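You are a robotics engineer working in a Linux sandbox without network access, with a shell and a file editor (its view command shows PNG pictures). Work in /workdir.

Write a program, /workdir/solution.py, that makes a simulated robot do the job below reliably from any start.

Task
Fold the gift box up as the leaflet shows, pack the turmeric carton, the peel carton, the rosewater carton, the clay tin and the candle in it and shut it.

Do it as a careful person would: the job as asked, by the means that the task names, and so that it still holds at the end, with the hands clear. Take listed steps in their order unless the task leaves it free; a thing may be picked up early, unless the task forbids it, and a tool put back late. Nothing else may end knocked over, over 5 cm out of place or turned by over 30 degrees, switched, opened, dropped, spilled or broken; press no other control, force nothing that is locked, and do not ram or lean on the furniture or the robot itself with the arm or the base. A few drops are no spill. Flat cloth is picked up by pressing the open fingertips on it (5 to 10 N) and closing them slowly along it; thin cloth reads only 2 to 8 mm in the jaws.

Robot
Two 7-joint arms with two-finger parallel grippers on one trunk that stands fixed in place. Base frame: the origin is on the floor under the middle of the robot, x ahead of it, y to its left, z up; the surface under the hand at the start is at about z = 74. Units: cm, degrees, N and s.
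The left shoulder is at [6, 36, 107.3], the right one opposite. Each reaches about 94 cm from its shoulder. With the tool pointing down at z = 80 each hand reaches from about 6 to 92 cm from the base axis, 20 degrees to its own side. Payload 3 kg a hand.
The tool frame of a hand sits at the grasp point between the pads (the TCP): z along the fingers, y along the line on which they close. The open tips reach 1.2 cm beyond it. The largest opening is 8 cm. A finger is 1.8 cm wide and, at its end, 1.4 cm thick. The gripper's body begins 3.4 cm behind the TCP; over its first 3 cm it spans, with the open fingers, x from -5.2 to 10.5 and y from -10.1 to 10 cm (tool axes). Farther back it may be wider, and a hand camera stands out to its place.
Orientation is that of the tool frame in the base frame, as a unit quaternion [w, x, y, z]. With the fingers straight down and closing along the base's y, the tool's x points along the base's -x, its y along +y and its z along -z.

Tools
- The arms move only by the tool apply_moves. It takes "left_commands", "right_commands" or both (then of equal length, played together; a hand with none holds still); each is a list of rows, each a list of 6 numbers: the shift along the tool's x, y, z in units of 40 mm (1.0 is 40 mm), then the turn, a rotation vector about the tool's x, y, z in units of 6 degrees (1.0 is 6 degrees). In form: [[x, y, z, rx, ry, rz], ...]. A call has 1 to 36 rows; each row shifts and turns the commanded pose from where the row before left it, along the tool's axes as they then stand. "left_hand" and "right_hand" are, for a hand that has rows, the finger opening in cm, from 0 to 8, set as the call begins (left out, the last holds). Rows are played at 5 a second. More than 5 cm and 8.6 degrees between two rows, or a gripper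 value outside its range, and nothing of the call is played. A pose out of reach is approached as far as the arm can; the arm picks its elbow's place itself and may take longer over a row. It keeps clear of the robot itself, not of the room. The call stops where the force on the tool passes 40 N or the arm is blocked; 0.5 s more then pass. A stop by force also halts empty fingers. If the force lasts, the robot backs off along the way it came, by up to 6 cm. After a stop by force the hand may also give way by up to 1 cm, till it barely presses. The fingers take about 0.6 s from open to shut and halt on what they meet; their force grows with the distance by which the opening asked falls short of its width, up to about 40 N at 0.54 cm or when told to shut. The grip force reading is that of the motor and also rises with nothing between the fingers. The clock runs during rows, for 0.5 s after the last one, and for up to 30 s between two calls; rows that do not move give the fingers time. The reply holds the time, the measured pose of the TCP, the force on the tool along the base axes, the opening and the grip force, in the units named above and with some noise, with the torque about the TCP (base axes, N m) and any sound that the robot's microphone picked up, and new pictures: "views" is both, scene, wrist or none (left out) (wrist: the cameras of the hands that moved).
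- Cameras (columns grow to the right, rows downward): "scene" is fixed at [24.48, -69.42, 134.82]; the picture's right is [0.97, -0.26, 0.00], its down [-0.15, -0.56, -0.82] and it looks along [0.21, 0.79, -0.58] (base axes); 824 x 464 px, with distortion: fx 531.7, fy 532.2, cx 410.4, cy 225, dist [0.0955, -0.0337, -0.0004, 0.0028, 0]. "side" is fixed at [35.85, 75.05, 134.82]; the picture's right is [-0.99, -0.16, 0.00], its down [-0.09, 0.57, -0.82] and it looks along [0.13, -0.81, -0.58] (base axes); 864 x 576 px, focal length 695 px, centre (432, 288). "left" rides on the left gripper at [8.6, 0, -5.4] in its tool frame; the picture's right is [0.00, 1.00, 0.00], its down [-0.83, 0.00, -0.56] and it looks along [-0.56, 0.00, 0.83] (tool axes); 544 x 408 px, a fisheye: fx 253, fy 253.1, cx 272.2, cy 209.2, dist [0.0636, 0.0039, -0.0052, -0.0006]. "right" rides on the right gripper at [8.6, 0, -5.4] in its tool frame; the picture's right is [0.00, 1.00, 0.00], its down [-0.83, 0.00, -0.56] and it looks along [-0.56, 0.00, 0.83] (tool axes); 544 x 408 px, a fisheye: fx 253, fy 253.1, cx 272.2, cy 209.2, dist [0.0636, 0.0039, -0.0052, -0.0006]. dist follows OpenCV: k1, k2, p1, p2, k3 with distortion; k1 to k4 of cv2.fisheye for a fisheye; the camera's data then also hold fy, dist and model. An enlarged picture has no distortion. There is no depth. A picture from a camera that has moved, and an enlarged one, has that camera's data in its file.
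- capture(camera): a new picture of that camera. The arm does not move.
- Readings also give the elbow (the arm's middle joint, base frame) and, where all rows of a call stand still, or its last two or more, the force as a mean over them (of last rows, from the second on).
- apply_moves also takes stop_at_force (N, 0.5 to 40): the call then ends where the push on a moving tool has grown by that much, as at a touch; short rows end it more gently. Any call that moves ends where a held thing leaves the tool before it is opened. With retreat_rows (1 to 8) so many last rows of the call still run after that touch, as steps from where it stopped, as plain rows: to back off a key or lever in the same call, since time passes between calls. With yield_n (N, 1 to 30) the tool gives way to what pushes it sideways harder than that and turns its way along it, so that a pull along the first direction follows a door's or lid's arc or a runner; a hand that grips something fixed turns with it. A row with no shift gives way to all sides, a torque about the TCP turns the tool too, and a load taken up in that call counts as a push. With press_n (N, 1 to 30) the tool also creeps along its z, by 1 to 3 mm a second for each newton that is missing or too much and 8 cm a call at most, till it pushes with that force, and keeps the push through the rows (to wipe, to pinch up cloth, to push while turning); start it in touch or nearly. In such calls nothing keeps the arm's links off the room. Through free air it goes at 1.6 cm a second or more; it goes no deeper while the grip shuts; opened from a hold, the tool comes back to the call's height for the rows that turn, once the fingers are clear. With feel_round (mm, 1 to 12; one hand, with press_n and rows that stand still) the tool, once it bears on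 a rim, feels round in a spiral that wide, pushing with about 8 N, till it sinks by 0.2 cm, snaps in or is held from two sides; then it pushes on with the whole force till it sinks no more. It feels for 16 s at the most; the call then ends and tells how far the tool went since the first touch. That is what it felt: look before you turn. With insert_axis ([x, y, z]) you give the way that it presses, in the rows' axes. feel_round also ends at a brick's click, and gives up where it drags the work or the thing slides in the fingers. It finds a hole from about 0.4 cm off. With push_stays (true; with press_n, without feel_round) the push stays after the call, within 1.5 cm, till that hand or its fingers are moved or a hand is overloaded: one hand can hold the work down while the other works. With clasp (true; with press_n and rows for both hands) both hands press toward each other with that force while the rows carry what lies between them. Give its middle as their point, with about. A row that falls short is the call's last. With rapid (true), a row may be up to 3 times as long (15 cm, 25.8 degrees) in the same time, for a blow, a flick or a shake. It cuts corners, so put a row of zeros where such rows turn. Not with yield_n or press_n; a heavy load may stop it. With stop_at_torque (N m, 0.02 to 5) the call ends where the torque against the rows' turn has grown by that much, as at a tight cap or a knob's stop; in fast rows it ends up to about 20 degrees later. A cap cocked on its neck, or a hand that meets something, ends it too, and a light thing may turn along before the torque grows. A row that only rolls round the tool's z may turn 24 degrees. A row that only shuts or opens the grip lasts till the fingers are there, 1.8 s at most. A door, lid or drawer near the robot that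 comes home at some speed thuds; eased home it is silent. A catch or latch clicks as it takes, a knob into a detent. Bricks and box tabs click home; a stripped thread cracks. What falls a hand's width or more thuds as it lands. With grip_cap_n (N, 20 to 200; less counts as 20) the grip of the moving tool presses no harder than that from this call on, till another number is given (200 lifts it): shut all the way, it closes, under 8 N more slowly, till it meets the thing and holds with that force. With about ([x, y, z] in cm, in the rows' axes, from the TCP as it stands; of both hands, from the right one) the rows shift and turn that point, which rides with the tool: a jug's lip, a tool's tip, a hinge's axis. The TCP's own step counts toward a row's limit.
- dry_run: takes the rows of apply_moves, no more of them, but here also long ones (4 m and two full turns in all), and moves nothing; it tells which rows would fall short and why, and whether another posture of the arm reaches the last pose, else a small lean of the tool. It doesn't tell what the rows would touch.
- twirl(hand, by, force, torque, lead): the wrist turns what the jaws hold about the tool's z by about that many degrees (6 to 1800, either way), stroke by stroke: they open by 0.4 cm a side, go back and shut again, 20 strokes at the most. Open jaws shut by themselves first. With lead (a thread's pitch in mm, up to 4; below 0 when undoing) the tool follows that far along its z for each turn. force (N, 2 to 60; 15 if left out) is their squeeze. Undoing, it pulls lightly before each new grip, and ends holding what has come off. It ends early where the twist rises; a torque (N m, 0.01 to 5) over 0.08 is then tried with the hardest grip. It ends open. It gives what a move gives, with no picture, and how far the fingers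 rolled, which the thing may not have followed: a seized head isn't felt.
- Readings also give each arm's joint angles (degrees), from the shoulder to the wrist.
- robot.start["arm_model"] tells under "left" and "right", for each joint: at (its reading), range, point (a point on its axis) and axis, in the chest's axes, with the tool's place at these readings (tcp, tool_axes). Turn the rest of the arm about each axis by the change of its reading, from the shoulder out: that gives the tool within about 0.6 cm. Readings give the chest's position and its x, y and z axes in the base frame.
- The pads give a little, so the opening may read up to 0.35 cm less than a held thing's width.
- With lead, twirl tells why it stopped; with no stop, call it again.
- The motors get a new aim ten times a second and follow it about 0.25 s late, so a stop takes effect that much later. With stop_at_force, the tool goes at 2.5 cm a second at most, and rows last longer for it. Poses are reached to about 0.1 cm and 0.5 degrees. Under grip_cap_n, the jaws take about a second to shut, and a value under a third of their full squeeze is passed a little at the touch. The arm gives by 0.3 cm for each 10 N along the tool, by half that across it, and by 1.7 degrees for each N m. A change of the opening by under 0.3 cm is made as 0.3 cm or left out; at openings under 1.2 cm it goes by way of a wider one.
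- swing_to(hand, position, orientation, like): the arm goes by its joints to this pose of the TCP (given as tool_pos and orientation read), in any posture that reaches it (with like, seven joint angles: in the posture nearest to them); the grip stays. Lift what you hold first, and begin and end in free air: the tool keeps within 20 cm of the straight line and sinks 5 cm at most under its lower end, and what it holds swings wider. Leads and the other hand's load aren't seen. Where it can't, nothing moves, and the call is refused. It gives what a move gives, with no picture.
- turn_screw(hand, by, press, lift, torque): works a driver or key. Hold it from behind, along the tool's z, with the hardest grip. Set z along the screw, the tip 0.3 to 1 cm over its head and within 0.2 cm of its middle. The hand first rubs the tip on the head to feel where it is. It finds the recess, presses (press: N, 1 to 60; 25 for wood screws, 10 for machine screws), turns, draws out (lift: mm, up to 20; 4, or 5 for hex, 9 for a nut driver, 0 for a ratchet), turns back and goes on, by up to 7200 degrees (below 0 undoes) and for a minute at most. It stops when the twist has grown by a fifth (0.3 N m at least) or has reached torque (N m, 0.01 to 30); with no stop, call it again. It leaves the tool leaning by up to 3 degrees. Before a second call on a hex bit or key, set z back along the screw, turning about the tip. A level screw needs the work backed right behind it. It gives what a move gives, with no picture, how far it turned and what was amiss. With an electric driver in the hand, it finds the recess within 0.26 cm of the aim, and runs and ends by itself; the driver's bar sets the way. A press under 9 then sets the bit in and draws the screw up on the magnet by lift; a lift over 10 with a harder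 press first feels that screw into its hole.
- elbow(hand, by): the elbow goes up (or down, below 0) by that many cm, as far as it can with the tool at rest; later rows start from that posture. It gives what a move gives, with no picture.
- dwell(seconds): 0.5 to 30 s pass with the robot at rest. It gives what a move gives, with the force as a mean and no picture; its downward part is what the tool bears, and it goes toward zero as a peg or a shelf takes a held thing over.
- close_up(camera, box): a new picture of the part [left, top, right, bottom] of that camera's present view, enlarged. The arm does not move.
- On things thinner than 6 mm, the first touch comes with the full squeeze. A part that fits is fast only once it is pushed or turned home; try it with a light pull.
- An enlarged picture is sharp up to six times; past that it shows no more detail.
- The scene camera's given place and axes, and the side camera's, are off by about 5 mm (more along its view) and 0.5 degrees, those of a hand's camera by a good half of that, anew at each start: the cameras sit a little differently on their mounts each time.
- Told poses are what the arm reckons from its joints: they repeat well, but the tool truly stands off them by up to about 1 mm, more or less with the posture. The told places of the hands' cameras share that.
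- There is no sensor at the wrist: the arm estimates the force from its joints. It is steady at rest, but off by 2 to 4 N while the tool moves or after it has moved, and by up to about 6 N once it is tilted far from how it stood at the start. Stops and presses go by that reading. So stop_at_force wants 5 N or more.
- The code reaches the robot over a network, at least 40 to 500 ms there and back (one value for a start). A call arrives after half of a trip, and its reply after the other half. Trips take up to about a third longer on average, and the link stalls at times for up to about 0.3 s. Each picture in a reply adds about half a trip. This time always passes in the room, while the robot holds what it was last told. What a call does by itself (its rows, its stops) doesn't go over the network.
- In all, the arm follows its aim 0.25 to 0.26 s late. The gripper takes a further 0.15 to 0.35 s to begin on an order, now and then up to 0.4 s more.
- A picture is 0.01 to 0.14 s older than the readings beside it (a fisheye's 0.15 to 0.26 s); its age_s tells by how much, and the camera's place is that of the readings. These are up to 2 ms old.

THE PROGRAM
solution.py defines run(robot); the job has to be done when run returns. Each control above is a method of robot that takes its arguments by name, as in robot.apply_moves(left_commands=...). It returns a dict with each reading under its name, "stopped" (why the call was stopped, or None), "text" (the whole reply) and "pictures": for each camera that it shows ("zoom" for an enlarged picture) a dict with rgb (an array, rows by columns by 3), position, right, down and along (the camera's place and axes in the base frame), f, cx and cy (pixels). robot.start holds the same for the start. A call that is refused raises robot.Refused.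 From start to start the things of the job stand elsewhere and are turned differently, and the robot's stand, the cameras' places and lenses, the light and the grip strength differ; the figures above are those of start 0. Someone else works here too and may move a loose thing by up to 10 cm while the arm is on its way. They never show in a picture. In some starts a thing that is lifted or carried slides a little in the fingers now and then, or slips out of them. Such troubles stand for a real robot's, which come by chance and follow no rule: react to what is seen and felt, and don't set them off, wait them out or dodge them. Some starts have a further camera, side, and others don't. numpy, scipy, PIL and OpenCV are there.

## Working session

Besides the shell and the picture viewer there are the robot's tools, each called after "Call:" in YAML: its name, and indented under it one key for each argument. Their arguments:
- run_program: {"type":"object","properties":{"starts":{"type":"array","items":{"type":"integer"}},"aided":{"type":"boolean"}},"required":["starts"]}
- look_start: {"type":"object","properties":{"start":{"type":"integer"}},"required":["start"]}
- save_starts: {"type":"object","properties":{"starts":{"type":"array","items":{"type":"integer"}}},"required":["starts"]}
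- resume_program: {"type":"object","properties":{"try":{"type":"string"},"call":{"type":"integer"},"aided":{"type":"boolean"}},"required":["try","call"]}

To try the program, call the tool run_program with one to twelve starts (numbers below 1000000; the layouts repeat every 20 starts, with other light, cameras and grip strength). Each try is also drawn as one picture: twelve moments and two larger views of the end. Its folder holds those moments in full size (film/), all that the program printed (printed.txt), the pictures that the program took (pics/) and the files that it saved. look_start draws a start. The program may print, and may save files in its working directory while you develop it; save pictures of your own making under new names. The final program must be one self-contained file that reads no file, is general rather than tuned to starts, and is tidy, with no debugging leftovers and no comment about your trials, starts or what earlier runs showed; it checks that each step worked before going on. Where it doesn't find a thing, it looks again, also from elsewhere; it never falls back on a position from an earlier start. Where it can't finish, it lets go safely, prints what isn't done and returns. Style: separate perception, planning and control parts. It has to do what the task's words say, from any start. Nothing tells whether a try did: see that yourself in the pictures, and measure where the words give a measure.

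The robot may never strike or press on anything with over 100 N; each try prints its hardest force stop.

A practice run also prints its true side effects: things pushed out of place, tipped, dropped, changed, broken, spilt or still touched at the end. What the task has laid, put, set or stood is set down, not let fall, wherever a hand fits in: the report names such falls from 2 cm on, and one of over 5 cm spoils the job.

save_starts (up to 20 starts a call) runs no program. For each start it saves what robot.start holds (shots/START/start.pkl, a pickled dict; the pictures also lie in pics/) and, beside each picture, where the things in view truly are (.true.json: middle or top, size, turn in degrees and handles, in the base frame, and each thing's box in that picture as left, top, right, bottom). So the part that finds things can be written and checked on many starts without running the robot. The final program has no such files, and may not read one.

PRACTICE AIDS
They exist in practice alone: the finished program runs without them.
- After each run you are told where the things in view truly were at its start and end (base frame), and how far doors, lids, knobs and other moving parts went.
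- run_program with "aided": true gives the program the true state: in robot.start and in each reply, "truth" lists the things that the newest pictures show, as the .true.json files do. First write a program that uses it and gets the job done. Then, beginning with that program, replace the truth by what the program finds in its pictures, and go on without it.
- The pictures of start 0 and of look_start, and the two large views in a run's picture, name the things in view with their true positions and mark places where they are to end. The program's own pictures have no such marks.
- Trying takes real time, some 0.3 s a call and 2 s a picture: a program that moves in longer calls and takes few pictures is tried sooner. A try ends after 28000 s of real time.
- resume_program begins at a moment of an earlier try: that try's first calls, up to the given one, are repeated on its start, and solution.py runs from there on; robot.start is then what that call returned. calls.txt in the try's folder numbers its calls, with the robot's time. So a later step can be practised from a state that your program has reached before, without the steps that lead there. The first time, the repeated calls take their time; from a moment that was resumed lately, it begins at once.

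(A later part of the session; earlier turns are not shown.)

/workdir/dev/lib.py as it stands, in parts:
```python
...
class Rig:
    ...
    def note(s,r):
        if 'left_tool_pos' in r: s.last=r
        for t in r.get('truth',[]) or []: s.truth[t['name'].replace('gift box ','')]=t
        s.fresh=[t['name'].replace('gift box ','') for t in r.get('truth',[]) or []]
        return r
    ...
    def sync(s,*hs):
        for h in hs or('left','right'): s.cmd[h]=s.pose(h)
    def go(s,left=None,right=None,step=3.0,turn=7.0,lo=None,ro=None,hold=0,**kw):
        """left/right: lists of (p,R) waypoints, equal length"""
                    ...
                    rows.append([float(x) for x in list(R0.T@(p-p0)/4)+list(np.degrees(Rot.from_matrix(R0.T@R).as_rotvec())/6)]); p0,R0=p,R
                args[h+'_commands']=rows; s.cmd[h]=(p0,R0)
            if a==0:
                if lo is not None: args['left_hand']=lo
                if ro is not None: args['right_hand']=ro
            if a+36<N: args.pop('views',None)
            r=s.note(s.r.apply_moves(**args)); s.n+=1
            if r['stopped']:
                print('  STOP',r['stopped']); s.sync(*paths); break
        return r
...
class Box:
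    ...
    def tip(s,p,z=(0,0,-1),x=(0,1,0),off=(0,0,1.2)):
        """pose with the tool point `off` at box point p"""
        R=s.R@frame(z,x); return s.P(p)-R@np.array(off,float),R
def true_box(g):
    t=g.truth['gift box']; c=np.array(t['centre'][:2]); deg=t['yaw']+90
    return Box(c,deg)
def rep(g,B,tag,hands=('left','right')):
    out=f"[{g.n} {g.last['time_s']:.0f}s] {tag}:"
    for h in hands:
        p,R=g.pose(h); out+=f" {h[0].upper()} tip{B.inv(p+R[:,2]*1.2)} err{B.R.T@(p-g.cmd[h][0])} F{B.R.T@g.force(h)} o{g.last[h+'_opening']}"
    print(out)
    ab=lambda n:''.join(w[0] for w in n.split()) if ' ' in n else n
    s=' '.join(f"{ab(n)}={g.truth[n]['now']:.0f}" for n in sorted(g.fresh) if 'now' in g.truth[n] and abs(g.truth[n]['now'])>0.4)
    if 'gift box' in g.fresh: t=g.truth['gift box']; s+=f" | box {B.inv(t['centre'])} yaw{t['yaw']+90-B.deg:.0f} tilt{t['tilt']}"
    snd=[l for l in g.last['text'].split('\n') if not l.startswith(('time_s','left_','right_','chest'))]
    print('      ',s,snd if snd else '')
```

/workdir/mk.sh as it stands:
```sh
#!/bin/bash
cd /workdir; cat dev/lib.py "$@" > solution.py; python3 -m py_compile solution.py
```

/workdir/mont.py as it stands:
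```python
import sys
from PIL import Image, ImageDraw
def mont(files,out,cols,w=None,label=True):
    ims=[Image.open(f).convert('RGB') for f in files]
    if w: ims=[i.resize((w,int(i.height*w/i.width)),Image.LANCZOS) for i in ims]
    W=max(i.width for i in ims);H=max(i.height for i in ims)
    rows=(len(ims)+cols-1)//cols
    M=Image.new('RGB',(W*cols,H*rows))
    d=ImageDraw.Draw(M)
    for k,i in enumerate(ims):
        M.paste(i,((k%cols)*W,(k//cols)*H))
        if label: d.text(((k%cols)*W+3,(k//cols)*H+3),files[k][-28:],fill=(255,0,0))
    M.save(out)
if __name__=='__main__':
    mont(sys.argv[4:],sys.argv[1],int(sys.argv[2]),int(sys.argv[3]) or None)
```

```bash
cd /workdir; d=$(ls -d runs/* | tail -1); cat $d/printed.txt; ls $d/pics | grep png
```

```text
[0 0s] start: L tip[-0.66 22.46 27.33] err[0. 0. 0.] F[0. 0. 0.] o7.99 R tip[  6.77 -22.2   29.85] err[0. 0. 0.] F[0. 0. 0.] o7.99
        | box [0.  0.  0.1] yaw0 tilt0 
[1 4s] above: L tip[ 0.03  9.95 15.99] err[ 0.03 -0.05 -0.01] F[-0.98 -0.2   0.9 ] o0.0 R tip[ -0.   -15.97  15.98] err[-0.    0.03 -0.02] F[1.22 0.83 1.6 ] o0.0
        | box [0.  0.  0.1] yaw0 tilt0 ["left joints allow a turn about the tool's z of: [120.0, -200.0]", "right joints allow a turn about the tool's z of: [180.0, -150.0]"]
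time_s: 3.6
left_tool_pos: [46.2, 9.4, 91.15]
left_orientation: [0.087, 0.736, 0.664, -0.097]
left_wrist_force: [-1.0, -0.1, 0.9]
left_ft_torque: [0.05, -0.01, 0.07]
left_opening: 0.0
left_gripper_force: 31.1
left_joint angles: [27.6, 2.6, 4.4, 143.8, 27.5, 29.9, -87.6]
left_elbow: [14.29, 30.98, 138.5]
right_tool_pos: [43.43, -16.68, 91.18]
right_orientation: [0.0, -0.669, 0.743, 0.0]
right_wrist_force: [1.3, 0.7, 1.6]
right_ft_torque: [0.09, 0.33, 0.05]
right_opening: 0.0
right_gripper_force: 30.2
right_joint angles: [20.5, -5.1, 6.9, 151.9, 1.1, 33.2, -57.5]
right_elbow: [10.71, -33.2, 139.51]
left joints allow a turn about the tool's z of: [120.0, -200.0]
right joints allow a turn about the tool's z of: [180.0, -150.0]
chest position: [-0.02, 0.01, 107.3]
chest axes: [[1.0, 0.0, 0.0], [0.0, 1.0, -0.0001], [0.0, 0.0001, 1.0]]
[2 6s] low: L tip[-0.08  3.98  1.22] err[-0.08 -0.03  0.02] F[-1.07  0.59 -0.3 ] o0.0 R tip[  0.03 -14.6    0.97] err[ 0.03  0.   -0.03] F[ 0.87 -0.61  1.5 ] o0.0
        | box [0.  0.  0.1] yaw0 tilt0 ["left joints allow a turn about the tool's z of: [190.0, -230.0]", "right joints allow a turn about the tool's z of: [90.0, -200.0]"]
  STOP stopped in row 9 (right hand): the force on the tool changed by as much as was asked; the commanded pose now lies on the row's line, as far along as the tool got
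[5 9s] touch: L tip[-0.08  3.98  1.24] err[-0.08 -0.03  0.04] F[-1.07  0.59 -0.3 ] o0.0 R tip[  0.04 -14.6    0.05] err[0. 0. 0.] F[ 1.74 -0.32  2.8 ] o0.0
        | box [0.  0.  0.1] yaw0 tilt0 ["right joints allow a turn about the tool's z of: [90.0, -200.0]", "stopped in row 9 (right hand): the force on the tool changed by as much as was asked; the commanded pose now lies on the row's line, as far along as the tool got"]
[6 10s] zero rows: L tip[-0.08  3.98  1.24] err[-0.08 -0.03  0.04] F[-1.07  0.59 -0.3 ] o0.0 R tip[  0.05 -14.6    0.05] err[0.01 0.   0.  ] F[1.78 0.29 2.1 ] o0.0
        | box [0.  0.  0.1] yaw0 tilt0 ["right joints allow a turn about the tool's z of: [90.0, -200.0]"]
[7 11s] zero rows: L tip[-0.08  3.98  1.24] err[-0.08 -0.03  0.04] F[-1.07  0.59 -0.4 ] o0.0 R tip[  0.04 -14.6    0.05] err[0. 0. 0.] F[1.98 0.31 2.2 ] o0.0
        | box [0.  0.  0.1] yaw0 tilt0 ["right joints allow a turn about the tool's z of: [90.0, -200.0]"]
[8 14s] press: L tip[-0.01  3.74  0.53] err[-0.01 -0.26 -0.67] F[-1.21  1.98  7.2 ] o0.0 R tip[  0.04 -14.6    0.06] err[0.   0.   0.01] F[1.78 0.29 2.1 ] o0.0
        | box [0.1  0.01 0.1 ] yaw0 tilt0 ["left joints allow a turn about the tool's z of: [190.0, -230.0]"]
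time_s: 14.0
left_tool_pos: [45.51, 3.23, 75.69]
left_orientation: [0.087, 0.736, 0.664, -0.096]
left_wrist_force: [-1.0, 2.1, 7.2]
left_mean force: [-0.98, 1.7, 5.51]
left_still pressing with: 8
left_ft_torque: [-0.02, 0.07, 0.03]
left_opening: 0.0
left_gripper_force: 30.8
left_joint angles: [27.9, 30.8, 13.0, 134.0, 37.8, 9.7, -94.2]
left_elbow: [25.48, 23.59, 130.29]
right_tool_pos: [43.61, -15.32, 75.26]
right_orientation: [0.0, -0.669, 0.743, 0.0]
right_wrist_force: [1.8, 0.1, 2.1]
right_mean force: [1.85, 0.07, 2.12]
right_ft_torque: [0.0, 0.21, -0.05]
right_opening: 0.0
right_gripper_force: 30.4
right_joint angles: [24.0, 24.2, 3.0, 147.5, -8.3, 8.4, -49.0]
right_elbow: [24.5, -27.3, 132.7]
left joints allow a turn about the tool's z of: [190.0, -230.0]
chest position: [-0.03, -0.0, 107.3]
chest axes: [[1.0, 0.0, 0.0001], [0.0, 1.0, 0.0], [-0.0001, 0.0, 1.0]]
[9 15s] lifted: L tip[-0.01  3.74  0.53] err[0. 0. 0.] F[-1.21  1.98  7.2 ] o0.0 R tip[  0.03 -14.62   0.15] err[ 0.03 -0.02 -0.02] F[ 2.63 -0.13  1.1 ] o0.0
        | box [0.1  0.01 0.1 ] yaw0 tilt0 ["right joints allow a turn about the tool's z of: [90.0, -200.0]"]
[10 17s] v -14.1: L tip[-0.01  3.74  0.53] err[0. 0. 0.] F[-1.1   1.89  7.2 ] o0.0 R tip[  0.01 -14.12   0.16] err[ 0.01 -0.02 -0.01] F[ 1.42 -1.06 -0.8 ] o0.0
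        | box [0.1  0.01 0.1 ] yaw0 tilt0 ["right joints allow a turn about the tool's z of: [80.0, -200.0]"]
[11 18s] v -13.9: L tip[-0.01  3.74  0.53] err[0. 0. 0.] F[-1.1   1.89  7.3 ] o0.0 R tip[ -0.06 -13.91   0.17] err[-0.06 -0.01  0.  ] F[-0.59 -0.16  0.2 ] o0.0
        | box [0.1  0.01 0.1 ] yaw0 tilt0 ["right joints allow a turn about the tool's z of: [80.0, -200.0]"]
[12 19s] v -13.8: L tip[-0.01  3.74  0.53] err[0. 0. 0.] F[-1.    1.91  7.2 ] o0.0 R tip[ -0.05 -13.88   0.18] err[-0.05 -0.08  0.01] F[ 0.39 -2.77  0.8 ] o0.0
        | box [0.1  0.01 0.1 ] yaw0 tilt0 ["right joints allow a turn about the tool's z of: [70.0, -200.0]"]
[13 21s] v -13.7: L tip[-0.    3.75  0.53] err[0.01 0.01 0.  ] F[-0.19  2.8   7.2 ] o0.0 R tip[ -0.03 -13.86   0.18] err[-0.03 -0.16  0.01] F[-0.11 -5.64  1.4 ] o0.0
        | box [0.1  0.01 0.1 ] yaw0 tilt0 ["right joints allow a turn about the tool's z of: [70.0, -200.0]"]
[15 22s] a 5: L tip[-0.    3.76  0.53] err[0.01 0.02 0.  ] F[-0.54  3.26  7.5 ] o0.0 R tip[ -0.01 -13.83   0.5 ] err[-0.   -0.14 -0.03] F[-0.99 -6.84  2.1 ] o0.0
       rs=2 | box [0.1  0.01 0.1 ] yaw0 tilt0 ["right joints allow a turn about the tool's z of: [80.0, -200.0]"]
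[16 24s] a 10: L tip[-0.    3.76  0.53] err[0.01 0.02 0.  ] F[-0.53  3.16  7.6 ] o0.0 R tip[ -0.03 -13.61   0.93] err[-0.03  0.02  0.03] F[-0.17 -2.23  0.8 ] o0.0
       rs=1 | box [0.1  0.01 0.1 ] yaw0 tilt0 ["right joints allow a turn about the tool's z of: [80.0, -200.0]"]
[17 26s] a 20: L tip[-0.    3.76  0.53] err[0.01 0.02 0.  ] F[-0.5   2.86  7.6 ] o0.0 R tip[ -0.01 -13.47   1.59] err[-0.01 -0.05 -0.01] F[ 2.58 -2.54  0.8 ] o0.0
       rs=1 | box [0.1  0.01 0.1 ] yaw0 tilt0 ["right joints allow a turn about the tool's z of: [80.0, -200.0]"]
[18 28s] a 30: L tip[-0.    3.76  0.53] err[0.01 0.02 0.  ] F[-0.4   2.87  7.6 ] o0.0 R tip[ -0.06 -13.09   2.28] err[-0.06 -0.01  0.02] F[0.62 0.77 1.4 ] o0.0
       rs=1 | box [0.1  0.01 0.1 ] yaw0 tilt0 ["right joints allow a turn about the tool's z of: [80.0, -200.0]"]
[19 30s] a 45: L tip[-0.    3.75  0.53] err[0.01 0.01 0.  ] F[-0.49  2.76  7.6 ] o0.0 R tip[  0.01 -12.35   3.09] err[ 0.01 -0.01 -0.04] F[ 0.65 -1.44  0.  ] o0.0
       rs=1 | box [0.1  0.01 0.1 ] yaw0 tilt0 ["right joints allow a turn about the tool's z of: [80.0, -200.0]"]
[20 32s] a 60: L tip[-0.    3.75  0.53] err[0.01 0.01 0.  ] F[-0.48  2.66  7.5 ] o0.0 R tip[ -0.02 -11.37   3.78] err[-0.02  0.   -0.01] F[ 1.4  -0.86  0.3 ] o0.0
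       rs=1 | box [0.1  0.01 0.1 ] yaw0 tilt0 ["right joints allow a turn about the tool's z of: [70.0, -200.0]"]
[21 34s] a 75: L tip[-0.    3.75  0.53] err[0.01 0.01 0.  ] F[-0.47  2.56  7.5 ] o0.0 R tip[ -0.04 -10.27   4.2 ] err[-0.04 -0.02 -0.01] F[ 0.39 -1.77  0.9 ] o0.0
       rs=1 | box [0.1  0.01 0.1 ] yaw0 tilt0 ["right joints allow a turn about the tool's z of: [60.0, -200.0]"]
[22 37s] a 90: L tip[-0.    3.74  0.53] err[0.01 0.   0.  ] F[-0.46  2.47  7.5 ] o0.0 R tip[-0.06 -9.05  4.35] err[-0.06  0.   -0.  ] F[0.77 0.28 1.  ] o0.0
       rs=1 | box [0.1  0.01 0.1 ] yaw0 tilt0 ["right joints allow a turn about the tool's z of: [30.0, -200.0]"]
[23 37s] pic: L tip[-0.    3.74  0.53] err[0.01 0.   0.  ] F[-0.46  2.47  7.5 ] o0.0 R tip[-0.06 -9.05  4.35] err[-0.06  0.   -0.  ] F[0.77 0.28 1.  ] o0.0
       rs=1 | box [0.1  0.01 0.1 ] yaw0 tilt0 ["right joints allow a turn about the tool's z of: [30.0, -200.0]"]
[24 39s] release: L tip[-0.    3.74  0.53] err[0.01 0.   0.  ] F[-0.36  2.48  7.6 ] o0.0 R tip[ -0.   -14.05   4.29] err[-0.    0.   -0.06] F[2.14 0.73 0.8 ] o0.0
       rs=1 | box [0.1  0.01 0.1 ] yaw0 tilt0 ["right joints allow a turn about the tool's z of: [150.0, -200.0]"]
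[24 45s] 5s: L tip[-0.    3.73  0.53] err[ 0.01 -0.01  0.  ] F[-0.44  2.27  7.5 ] o0.0 R tip[ -0.   -14.04   4.29] err[-0.    0.01 -0.06] F[2.24 0.74 0.9 ] o0.0
       rs=1 | box [0.1  0.01 0.1 ] yaw0 tilt0 
[25 45s] pic: L tip[-0.    3.73  0.53] err[ 0.01 -0.01  0.  ] F[-0.44  2.27  7.5 ] o0.0 R tip[ -0.   -14.04   4.29] err[-0.    0.01 -0.06] F[2.24 0.74 0.9 ] o0.0
       rs=1 | box [0.1  0.01 0.1 ] yaw0 tilt0 
000_left.png
000_right.png
000_scene.png
000_side.png
004_zoom.png
005_zoom.png
017_zoom.png
029_scene.png
033_scene.png
```

```bash
cd /workdir; d=$(ls -d runs/* | tail -1); python3 mont.py v/m1.png 2 900 $d/pics/004_zoom.png $d/pics/005_zoom.png $d/pics/017_zoom.png $d/pics/029_scene.png
```

```text
(no output)
```

View /workdir/v/m1.png

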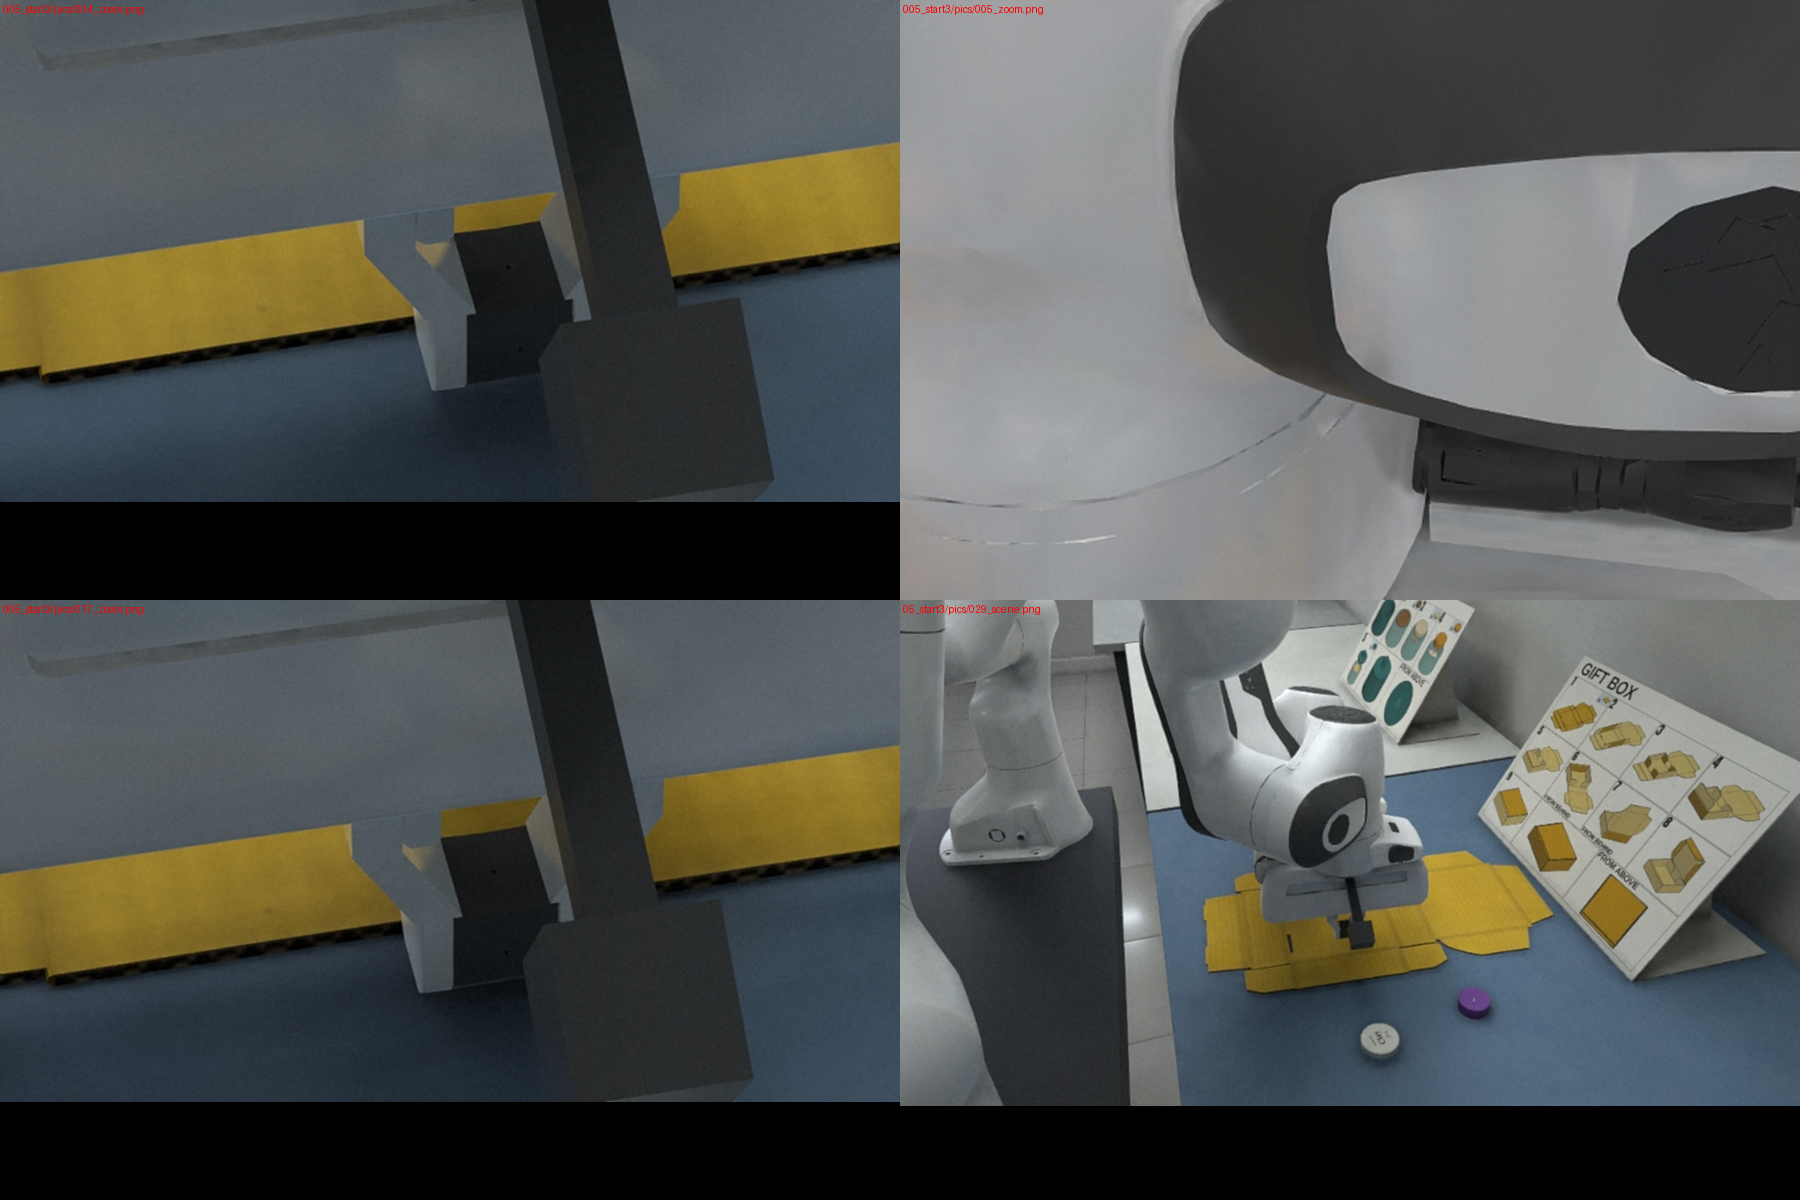

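```bash
cd /workdir; python3 - <<'E'
s=open('dev/lib.py').read()
s=s.replace("if not l.startswith(('time_s','left_','right_','chest'))]","if not l.startswith(('time_s','left_','right_','chest','left joints','right joints','stopped in'))]")
s=s.replace("print('  STOP',r['stopped'])","print('  STOP',r['stopped'][:90])")
s=s.replace("""    print(out)
""","").replace("print('      ',s,snd if snd else '')","print(out,'||',s,snd if snd else '')")
open('dev/lib.py','w').write(s)
E
cat > dev/e2.py <<'E'
def sd(a): return math.sin(math.radians(a))
def cd(a): return math.cos(math.radians(a))
def run(robot):
    g=Rig(robot); B=true_box(g)
    zl=(0,-sd(25),-cd(25))
    g.go(left=[B.tip((0,10,16),zl,(0,1,0)),B.tip((0,6.0,0.9),zl,(0,1,0))],right=[B.tip((0,-16,16),x=(0,-1,0)),B.tip((0,-15,2),x=(0,-1,0))],lo=0,ro=0)
    g.go(left=[g.cmd['left']],hold=9,press_n=10,push_stays=True); g.sync('left'); rep(g,B,'press')
    def trial(name,z,x,off,op,z0,pen,quick):
        print('==',name)
        T=lambda v,h:B.tip((0,v,h),z,x,off)
        g.go(right=[T(-13.6,3),T(-13.6,0.5),T(-13.6,z0)],ro=op,hold=2,step=1.5)
        g.go(right=[T(-13.0+pen,z0)],step=.15,hold=1); rep(g,B,'push',['right'])
        for h in ([1.2] if quick else[0.1,0.2,0.35,0.6,1.2]):
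            dv=4.85-math.sqrt(4.85**2-h*h)
            g.go(right=[T(-13.0+pen+dv,z0+h)],step=1.3 if quick else .15,hold=0); rep(g,B,f'h {h}',['right'])
        g.go(right=[T(-14.5,z0+1.2),T(-14.5,3)],step=1); rep(g,B,'off',['right'])
        g.go(right=[T(-12,3),T(-12,0.35),T(-12,3)],step=1); rep(g,B,'flat',['right'])
    trial('xface low',(0,0,-1),(0,-1,0),(-.9,0,1.2),0,0.03,0.2,False)
    trial('xface low quick',(0,0,-1),(0,-1,0),(-.9,0,1.2),0,0.03,0.2,True)
    trial('xface low light',(0,0,-1),(0,-1,0),(-.9,0,1.2),0,0.03,0.1,False)
    trial('xface tilt in 3',(0,sd(3),-cd(3)),(0,-1,0),(-.9,0,1.2),0,0.12,0.2,False)
    trial('xface tilt out 5',(0,-sd(5),-cd(5)),(0,-1,0),(-.9,0,1.2),0,0.03,0.2,False)
    trial('yface',(0,0,-1),(-1,0,0),(0,1.4,1.2),0,0.03,0.2,False)
    trial('pad',(0,-sd(5),-cd(5)),(-1,0,0),(0,-2.5,1.2),5,0.12,0.2,False)
E
./mk.sh dev/e2.py
```

```text
(no output)
```

Call:
run_program:
  starts: [3]
  aided: true

```text
start 3: the program ran to its end; ended at 100 s after 61 calls; force stops 1, the hardest at 40 N; side effects: kit box is still touched; picture: runs/006_start3/film.png
truly, at the start (base frame, cm): gift box middle [45.1, -0.8, 74.1], turned -96.0 degrees; turmeric carton middle [51.7, 15.2, 74.9], turned -16.0 degrees; gift box inside top [45.3, -0.8, 74.3], turned -96.0 degrees; peel carton middle [40.9, 24.1, 74.9], turned 159.0 degrees; rosewater carton middle [50.3, 22.2, 74.9], turned 11.0 degrees; clay tin middle [43.6, -24.2, 74.8], turned 99.0 degrees; candle middle [56.2, -21.9, 74.8], turned -135.0 degrees; gift box left side middle [46.2, 9.8, 74.1], turned to -0.0 degrees (shut 90.0, open 0.0); gift box left front ear middle [36.3, 10.7, 74.1], turned to -0.0 degrees (shut 90.0, open 0.0); gift box left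 back ear middle [55.9, 8.8, 74.1], turned to 0.0 degrees (shut 90.0, open 0.0); gift box right back ear middle [53.8, -12.2, 74.1], turned to 0.0 degrees (shut 90.0, open 0.0); gift box right side middle [44.1, -11.3, 74.1], turned to -0.0 degrees (shut 90.0, open 0.0); gift box right lid wing middle [63.5, -12.2, 74.1], turned to 0.0 degrees (shut 90.0, open 0.0); gift box right front ear middle [34.2, -10.3, 74.1], turned to -0.0 degrees (shut 90.0, open 0.0); gift box left lid wing middle [65.4, 6.8, 74.1], turned to 0.0 degrees (shut 90.0, open 0.0); gift box front wall middle [35.4, 0.2, 74.1], turned to -0.0 degrees (shut 90.0, open 0.0)
truly, at the end (base frame, cm): gift box middle [45.6, 0.0, 74.2], turned -97.0 degrees; turmeric carton middle [51.7, 15.2, 74.9], turned -16.0 degrees; gift box inside top [45.8, 0.0, 74.3], turned -97.0 degrees; peel carton middle [40.9, 24.1, 74.9], turned 159.0 degrees; rosewater carton middle [50.3, 22.2, 74.9], turned 11.0 degrees; clay tin middle [43.6, -24.2, 74.8], turned 99.0 degrees; candle middle [56.2, -21.9, 74.8], turned -135.0 degrees; gift box right side middle [44.4, -10.5, 74.2], turned to 0.6 degrees (shut 90.0, open 0.0); gift box left side middle [46.9, 10.5, 74.2], turned to 0.4 degrees (shut 90.0, open 0.0); gift box right front ear middle [34.5, -9.3, 74.2], turned to -0.0 degrees (shut 90.0, open 0.0); gift box right back ear middle [54.1, -11.6, 74.2], turned to -0.0 degrees (shut 90.0, open 0.0); gift box front wall middle [35.9, 1.2, 74.2], turned to 0.0 degrees (shut 90.0, open 0.0); gift box left front ear middle [36.9, 11.7, 74.2], turned to 0.0 degrees (shut 90.0, open 0.0); gift box left back ear middle [56.6, 9.4, 74.2], turned to 0.0 degrees (shut 90.0, open 0.0); gift box back wall middle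 [55.4, -1.1, 74.1], turned to -0.0 degrees (shut 90.0, open 0.0); gift box wall top middle [33.2, 1.5, 74.2], turned to -0.0 degrees (shut 90.0, open 0.0)
truly, parts that move: gift box left side turns from 90 (shut) to 0 (open) degrees: -0 at the start, -0 to 0.5 on the way, 0.4 at the end; gift box left front ear turns from 90 (shut) to 0 (open) degrees: -0 at the start, -0 to -0 on the way, 0 at the end; gift box left back ear turns from 90 (shut) to 0 (open) degrees: 0 at the start, 0 to 0 on the way, 0 at the end; gift box right back ear turns from 90 (shut) to 0 (open) degrees: 0 at the start, 0 to 0 on the way, -0 at the end; gift box right side turns from 90 (shut) to 0 (open) degrees: -0 at the start, -0 to 3.3 on the way, 0.6 at the end; gift box right lid wing turns from 90 (shut) to 0 (open) degrees: 0 at the start, 0 to 0 on the way, 0 at the end; gift box right front ear turns from 90 (shut) to 0 (open) degrees: -0 at the start, -0 to -0 on the way, -0 at the end; gift box left lid wing turns from 90 (shut) to 0 (open) degrees: 0 at the start, 0 to 0 on the way, 0 at the end
stops so far: 1, the hardest at 40 N']
[47 79s] h 0.2: R tip[ -0.01 -14.24   0.32] err[-0.01 -0.04  0.09] F[0.26 1.33 1.1 ] o0.0 || rs=1 | box [0.2  0.02 0.2 ] yaw0 tilt0 ['stops so far: 1, the hardest at 40 N']
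[48 80s] h 0.35: R tip[ -0.01 -14.24   0.39] err[-0.01 -0.04  0.01] F[ 0.95 -0.4   0.9 ] o0.0 || rs=1 | box [0.2  0.02 0.1 ] yaw0 tilt0 ['stops so far: 1, the hardest at 40 N']
[49 81s] h 0.6: R tip[ -0.   -14.15   0.67] err[-0.    0.03  0.04] F[0.21 0.83 1.4 ] o0.0 || rs=1 | box [0.2  0.02 0.2 ] yaw0 tilt0 ['stops so far: 1, the hardest at 40 N']
[50 82s] h 1.2: R tip[ -0.   -14.15   1.23] err[-0.  -0.1  0. ] F[ 0.25 -1.38 -0.1 ] o0.0 || rs=1 | box [0.2  0.02 0.2 ] yaw0 tilt0 ['stops so far: 1, the hardest at 40 N']
[51 84s] off: R tip[  0.   -16.     3.05] err[ 0.   -0.1   0.05] F[1.37 1.35 1.5 ] o0.0 || rs=1 | box [0.2  0.02 0.2 ] yaw0 tilt0 ['stops so far: 1, the hardest at 40 N']
[52 86s] flat: R tip[ -0.03 -13.46   3.02] err[-0.02 -0.06  0.02] F[ 2.34 -1.26 -0.7 ] o0.0 || rs=1 | box [0.2  0.02 0.2 ] yaw0 tilt0 ['stops so far: 1, the hardest at 40 N']
== pad
[54 90s] push: R tip[  0.16 -10.47   0.54] err[ 0.16 -0.18  0.64] F[ 0.81 -4.84 16.3 ] o4.91 || rs=1 | box [0.43 0.65 0.1 ] yaw0 tilt0 ['stops so far: 1, the hardest at 40 N']
[55 91s] h 0.1: R tip[  0.16 -10.46   0.54] err[ 0.16 -0.17  0.54] F[ 0.89 -4.63 16.3 ] o4.91 || rs=1 | box [0.43 0.65 0.1 ] yaw0 tilt0 ['stops so far: 1, the hardest at 40 N']
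[56 92s] h 0.2: R tip[  0.16 -10.46   0.55] err[ 0.16 -0.17  0.45] F[-0.04 -3.42 14.2 ] o4.93 || rs=1 | box [0.42 0.75 0.1 ] yaw0 tilt0 ['stops so far: 1, the hardest at 40 N']
[57 93s] h 0.35: R tip[  0.16 -10.46   0.58] err[ 0.16 -0.18  0.33] F[ 1.6  -1.84  9.1 ] o4.96 || rs=1 | box [0.42 0.75 0.1 ] yaw0 tilt0 ['stops so far: 1, the hardest at 40 N']
[58 94s] h 0.6: R tip[  0.12 -10.3    0.62] err[ 0.12 -0.04  0.12] F[ 1.99 -2.71  4.  ] o4.98 || rs=1 | box [0.41 0.85 0.1 ] yaw-1 tilt0 ['stops so far: 1, the hardest at 40 N']
[59 96s] h 1.2: R tip[ -0.01 -10.29   1.12] err[-0.01 -0.13  0.02] F[ 0.74  0.58 -1.2 ] o5.0 || rs=1 | box [0.41 0.85 0.1 ] yaw-1 tilt0 ['stops so far: 1, the hardest at 40 N']
[60 97s] off: R tip[  0.02 -12.08   2.8 ] err[ 0.02 -0.07  0.02] F[-0.04 -0.61  0.7 ] o5.0 || rs=1 | box [0.41 0.85 0.1 ] yaw-1 tilt0 ['stops so far: 1, the hardest at 40 N']
[61 100s] flat: R tip[ 0.04 -9.59  2.76] err[ 0.04 -0.08 -0.02] F[ 0.69 -0.83 -0.3 ] o5.0 || rs=1 | box [0.41 0.85 0.2 ] yaw-1 tilt0 ['stops so far: 1, the hardest at 40 N']
```

```bash
cd /workdir; d=$(ls -d runs/* | tail -1); cat $d/printed.txt | sed 's/| box.*//'
```

```text
[2 8s] press: L tip[0.1  5.79 0.68] err[0. 0. 0.] F[-1.69  2.64  9.5 ] o0.0 R tip[ -0.04 -14.99   2.05] err[-0.04  0.01  0.05] F[0.96 0.4  0.  ] o0.0 ||  
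== xface low
[4 11s] push: R tip[ -0.01 -13.93   0.13] err[-0.   -0.23  0.1 ] F[ 2.25 -7.1   3.3 ] o0.0 ||  
[5 12s] h 0.1: R tip[ -0.01 -13.93   0.17] err[-0.   -0.23  0.04] F[ 2.36 -7.19  2.3 ] o0.0 || rs=0 
[6 13s] h 0.2: R tip[ -0.01 -13.92   0.19] err[-0.01 -0.22 -0.04] F[ 2.73 -6.85  1.7 ] o0.0 || rs=1 
[7 14s] h 0.35: R tip[  0.   -13.92   0.35] err[ 0.   -0.23 -0.03] F[ 3.68 -6.35  1.  ] o0.0 || rs=3 
[8 15s] h 0.6: R tip[ -0.   -13.9    0.57] err[ 0.   -0.23 -0.06] F[ 1.69 -6.56  0.6 ] o0.0 || ls=0 rs=3 
[9 17s] h 1.2: R tip[  0.01 -13.57   1.26] err[ 0.01 -0.02  0.03] F[ 0.55  0.46 -1.  ] o0.0 || ls=0 rs=1 
[10 18s] off: R tip[ -0.02 -15.45   3.02] err[-0.02 -0.05  0.02] F[1.51 0.96 0.6 ] o0.0 || ls=0 rs=1 
[11 21s] flat: R tip[  0.01 -12.93   3.06] err[ 0.01 -0.03  0.06] F[ 1.87 -1.51  1.  ] o0.0 || ls=0 rs=1 
== xface low quick
[13 25s] push: R tip[  0.05 -13.9    0.09] err[ 0.05 -0.19  0.06] F[-0.57 -5.09  1.6 ] o0.0 || ls=0 rs=0 
[14 26s] h 1.2: R tip[ -0.03 -13.63   1.2 ] err[-0.03 -0.08 -0.03] F[-1.43  0.25  0.6 ] o0.0 || ls=0 rs=1 
[15 27s] off: R tip[ -0.   -15.48   3.01] err[-0.   -0.08  0.01] F[0.55 0.46 0.  ] o0.0 || ls=0 rs=1 
[16 30s] flat: R tip[  0.01 -12.99   3.13] err[ 0.01 -0.09  0.13] F[0.93 0.7  1.6 ] o0.0 || ls=0 rs=1 
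== xface low light
[18 34s] push: R tip[  0.06 -13.93   0.11] err[ 0.06 -0.13  0.08] F[ 0.35 -1.37  1.4 ] o0.0 || ls=0 rs=1 
[19 35s] h 0.1: R tip[  0.07 -13.93   0.13] err[ 0.07 -0.13  0.  ] F[ 0.25 -1.38  1.4 ] o0.0 || ls=0 rs=1 
[20 36s] h 0.2: R tip[ -0.03 -13.93   0.25] err[-0.02 -0.13  0.02] F[-0.15 -3.33 -0.5 ] o0.0 || ls=0 rs=1 
[21 37s] h 0.35: R tip[ -0.03 -13.9    0.39] err[-0.03 -0.11  0.01] F[ 1.81 -2.83  0.6 ] o0.0 || ls=0 rs=2 
[22 38s] h 0.6: R tip[ -0.04 -13.79   0.67] err[-0.04 -0.03  0.04] F[ 1.58 -0.64 -0.1 ] o0.0 || ls=0 rs=1 
[23 39s] h 1.2: R tip[  0.02 -13.74   1.27] err[ 0.02 -0.09  0.04] F[ 1.88 -1.61  1.1 ] o0.0 || ls=0 rs=1 
[24 41s] off: R tip[ -0.02 -15.51   3.  ] err[-0.02 -0.11  0.  ] F[1.77 0.39 0.5 ] o0.0 || ls=0 rs=1 
[25 43s] flat: R tip[ -0.01 -13.01   3.08] err[-0.01 -0.11  0.08] F[ 1.78 -0.72  0.  ] o0.0 || ls=0 rs=1 
== xface tilt in 3
[27 47s] push: R tip[  0.02 -13.95   0.13] err[ 0.01 -0.24  0.06] F[ 0.82 -2.03  1.  ] o0.0 || ls=0 rs=1 
[28 48s] h 0.1: R tip[  0.02 -13.93   0.14] err[ 0.02 -0.23 -0.03] F[ 0.75 -2.33  0.9 ] o0.0 || ls=0 rs=1 
[29 49s] h 0.2: R tip[  0.04 -13.94   0.25] err[ 0.03 -0.24 -0.02] F[ 1.77 -4.44  0.3 ] o0.0 || ls=0 rs=1 
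[30 50s] h 0.35: R tip[ -0.   -13.77   0.49] err[-0.   -0.08  0.07] F[ 1.41 -0.96  2.3 ] o0.0 || ls=0 rs=1 
[31 51s] h 0.6: R tip[ -0.03 -13.8    0.64] err[-0.03 -0.13 -0.03] F[ 0.5  -0.95  1.6 ] o0.0 || ls=0 rs=1 
[32 53s] h 1.2: R tip[ -0.  -13.7   1.3] err[-0.   -0.14  0.03] F[ 2.33 -0.16  1.6 ] o0.0 || ls=0 rs=1 
[33 54s] off: R tip[ -0.02 -15.56   2.95] err[-0.02 -0.16 -0.  ] F[ 1.69  1.18 -1.6 ] o0.0 || ls=0 rs=1 
[34 57s] flat: R tip[ -0.02 -13.05   2.95] err[-0.02 -0.15 -0.  ] F[ 1.83 -0.21  0.6 ] o0.0 || ls=0 rs=1 
== xface tilt out 5
[36 61s] push: R tip[  0.05 -13.96   0.11] err[ 0.05 -0.26  0.01] F[ 1.3  -3.78  1.1 ] o0.0 || ls=0 rs=1 
[37 62s] h 0.1: R tip[  0.05 -13.97   0.19] err[ 0.05 -0.27 -0.01] F[ 1.11 -2.9   0.4 ] o0.0 || ls=0 rs=2 
[38 62s] h 0.2: R tip[  0.05 -13.96   0.24] err[ 0.05 -0.26 -0.06] F[ 1.18 -3.6  -0.8 ] o0.0 || ls=0 rs=2 
[39 64s] h 0.35: R tip[  0.02 -13.93   0.41] err[ 0.03 -0.24 -0.04] F[-0.53 -3.57  0.3 ] o0.0 || ls=0 rs=2 
  STOP stopped in row 2 (left hand): the force on the tool passed its limit at 40 N (the readings
[40 65s] h 0.6: R tip[  0.02 -13.94   0.56] err[0. 0. 0.] F[ 0.62 -0.14 -0.2 ] o0.0 || ls=0 rs=1 
[41 67s] h 1.2: R tip[  0.   -13.58   1.32] err[-0.   -0.03  0.02] F[ 1.54  0.66 -0.2 ] o0.0 || ls=0 rs=1 
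[42 68s] off: R tip[  0.   -15.42   3.06] err[ 0.   -0.02 -0.01] F[-0.24  0.38  1.8 ] o0.0 || rs=1 
[43 71s] flat: R tip[  0.04 -12.88   3.1 ] err[0.04 0.02 0.03] F[-0.19 -1.03  0.1 ] o0.0 || rs=1 
== yface
[45 77s] push: R tip[ -0.   -14.26   0.1 ] err[-0.   -0.05  0.07] F[ 1.03 -1.2   1.  ] o0.0 || rs=1 
[46 78s] h 0.1: R tip[ -0.03 -14.23   0.2 ] err[-0.02 -0.02  0.07] F[ 1.31 -0.97  0.1 ] o0.0 || rs=1 
[47 79s] h 0.2: R tip[ -0.01 -14.24   0.32] err[-0.01 -0.04  0.09] F[0.26 1.33 1.1 ] o0.0 || rs=1 
[48 80s] h 0.35: R tip[ -0.01 -14.24   0.39] err[-0.01 -0.04  0.01] F[ 0.95 -0.4   0.9 ] o0.0 || rs=1 
[49 81s] h 0.6: R tip[ -0.   -14.15   0.67] err[-0.    0.03  0.04] F[0.21 0.83 1.4 ] o0.0 || rs=1 
[50 82s] h 1.2: R tip[ -0.   -14.15   1.23] err[-0.  -0.1  0. ] F[ 0.25 -1.38 -0.1 ] o0.0 || rs=1 
[51 84s] off: R tip[  0.   -16.     3.05] err[ 0.   -0.1   0.05] F[1.37 1.35 1.5 ] o0.0 || rs=1 
[52 86s] flat: R tip[ -0.03 -13.46   3.02] err[-0.02 -0.06  0.02] F[ 2.34 -1.26 -0.7 ] o0.0 || rs=1 
== pad
[54 90s] push: R tip[  0.16 -10.47   0.54] err[ 0.16 -0.18  0.64] F[ 0.81 -4.84 16.3 ] o4.91 || rs=1 
[55 91s] h 0.1: R tip[  0.16 -10.46   0.54] err[ 0.16 -0.17  0.54] F[ 0.89 -4.63 16.3 ] o4.91 || rs=1 
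[56 92s] h 0.2: R tip[  0.16 -10.46   0.55] err[ 0.16 -0.17  0.45] F[-0.04 -3.42 14.2 ] o4.93 || rs=1 
[57 93s] h 0.35: R tip[  0.16 -10.46   0.58] err[ 0.16 -0.18  0.33] F[ 1.6  -1.84  9.1 ] o4.96 || rs=1 
[58 94s] h 0.6: R tip[  0.12 -10.3    0.62] err[ 0.12 -0.04  0.12] F[ 1.99 -2.71  4.  ] o4.98 || rs=1 
[59 96s] h 1.2: R tip[ -0.01 -10.29   1.12] err[-0.01 -0.13  0.02] F[ 0.74  0.58 -1.2 ] o5.0 || rs=1 
[60 97s] off: R tip[  0.02 -12.08   2.8 ] err[ 0.02 -0.07  0.02] F[-0.04 -0.61  0.7 ] o5.0 || rs=1 
[61 100s] flat: R tip[ 0.04 -9.59  2.76] err[ 0.04 -0.08 -0.02] F[ 0.69 -0.83 -0.3 ] o5.0 || rs=1 
```

View /workdir/runs/006_start3/film.png

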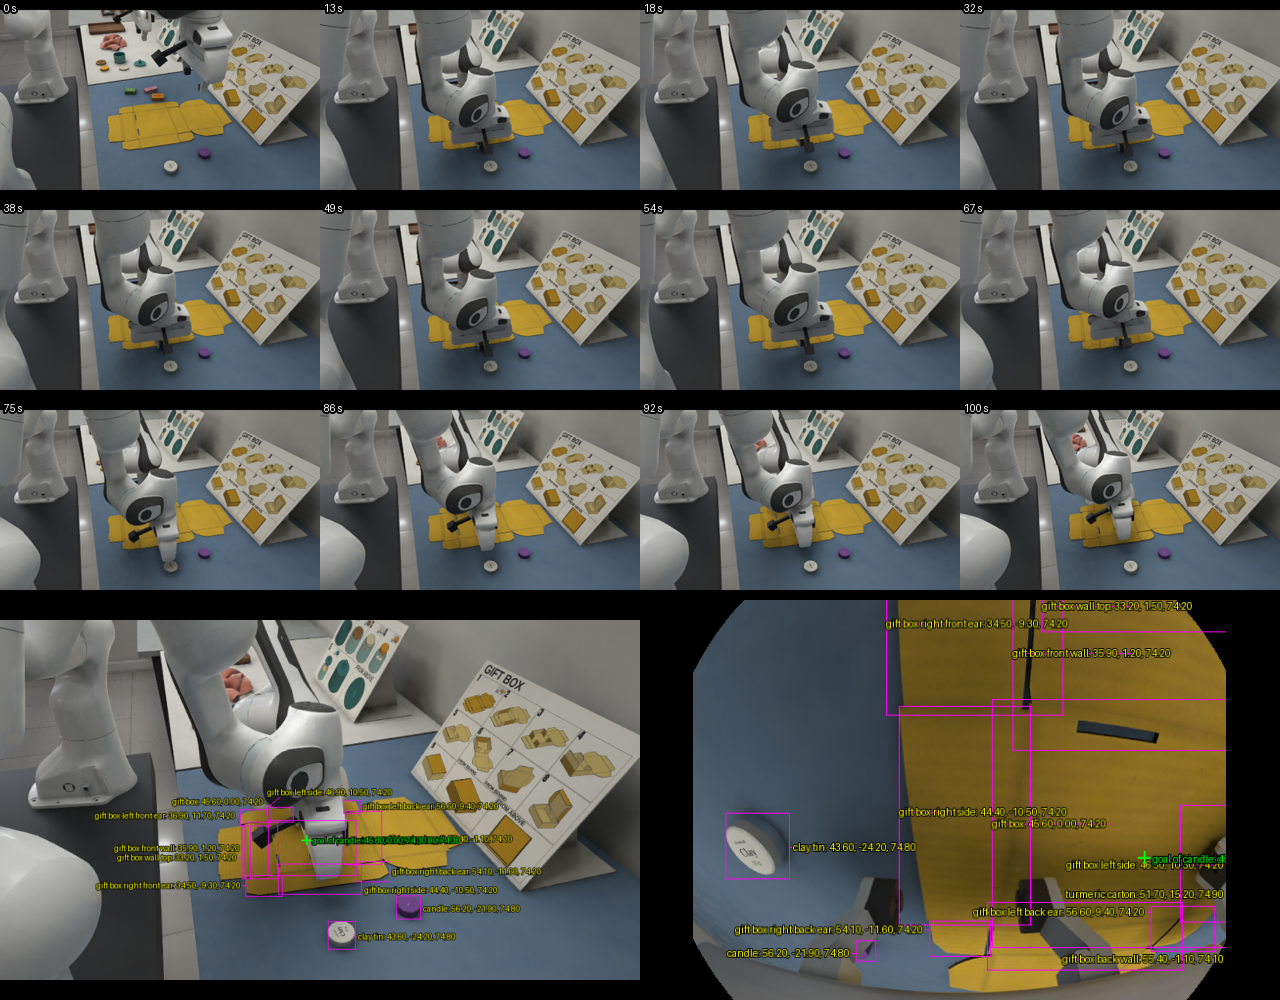

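```bash
cd /workdir; cat >> dev/lib.py <<'E'
def sd(a): return math.sin(math.radians(a))
def cd(a): return math.cos(math.radians(a))
def J(g): print('    J',g.last['left_joint angles'],g.last['right_joint angles'])
E
cat > dev/e3.py <<'E'
def run(robot):
    g=Rig(robot); B=true_box(g)
    zl=(0,-sd(5),-cd(5))
    g.go(left=[B.tip((0,10,16),zl,(0,1,0)),B.tip((0,7.0,0.9),zl,(0,1,0))],right=[B.tip((0,-16,16),x=(-1,0,0)),B.tip((0,-12,3),x=(-1,0,0))],lo=0,ro=8)
    g.go(left=[g.cmd['left']],hold=9,press_n=14,push_stays=True); g.sync('left'); rep(g,B,'press'); J(g)
    def trial(name,z,x,off,op,z0,pen,hs):
        print('==',name)
        T=lambda v,h:B.tip((0,v,h),z,x,off)
        g.go(right=[T(-13.6,3),T(-13.6,0.5),T(-13.6,z0)],ro=op,hold=2,step=1.5); rep(g,B,'down',['right'])
        g.go(right=[T(-13.0+pen,z0)],step=.15,hold=1); rep(g,B,'push',['right'])
        for h in hs:
            dv=4.85-math.sqrt(4.85**2-h*h)
            g.go(right=[T(-13.0+pen+dv,z0+h)],step=.15,hold=2); rep(g,B,f'h {h}',['right'])
        J(g)
        g.go(right=[T(-14.5,z0+h),T(-14.5,3)],step=1); rep(g,B,'off',['right'])
        g.note(robot.dwell(seconds=5)); rep(g,B,'off',['right'])
    trial('pad',(0,sd(3),-cd(3)),(-1,0,0),(0,-4,1.2),8,0.1,0.2,[.1,.2,.3,.45,.6,.9,1.2,1.8,2.4])
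    trial('pad',(0,sd(3),-cd(3)),(-1,0,0),(0,-4,1.2),8,0.1,0.45,[.1,.2,.3,.45,.6,.9,1.2,1.8,2.4])
E
./mk.sh dev/e3.py
```

```text
(no output)
```

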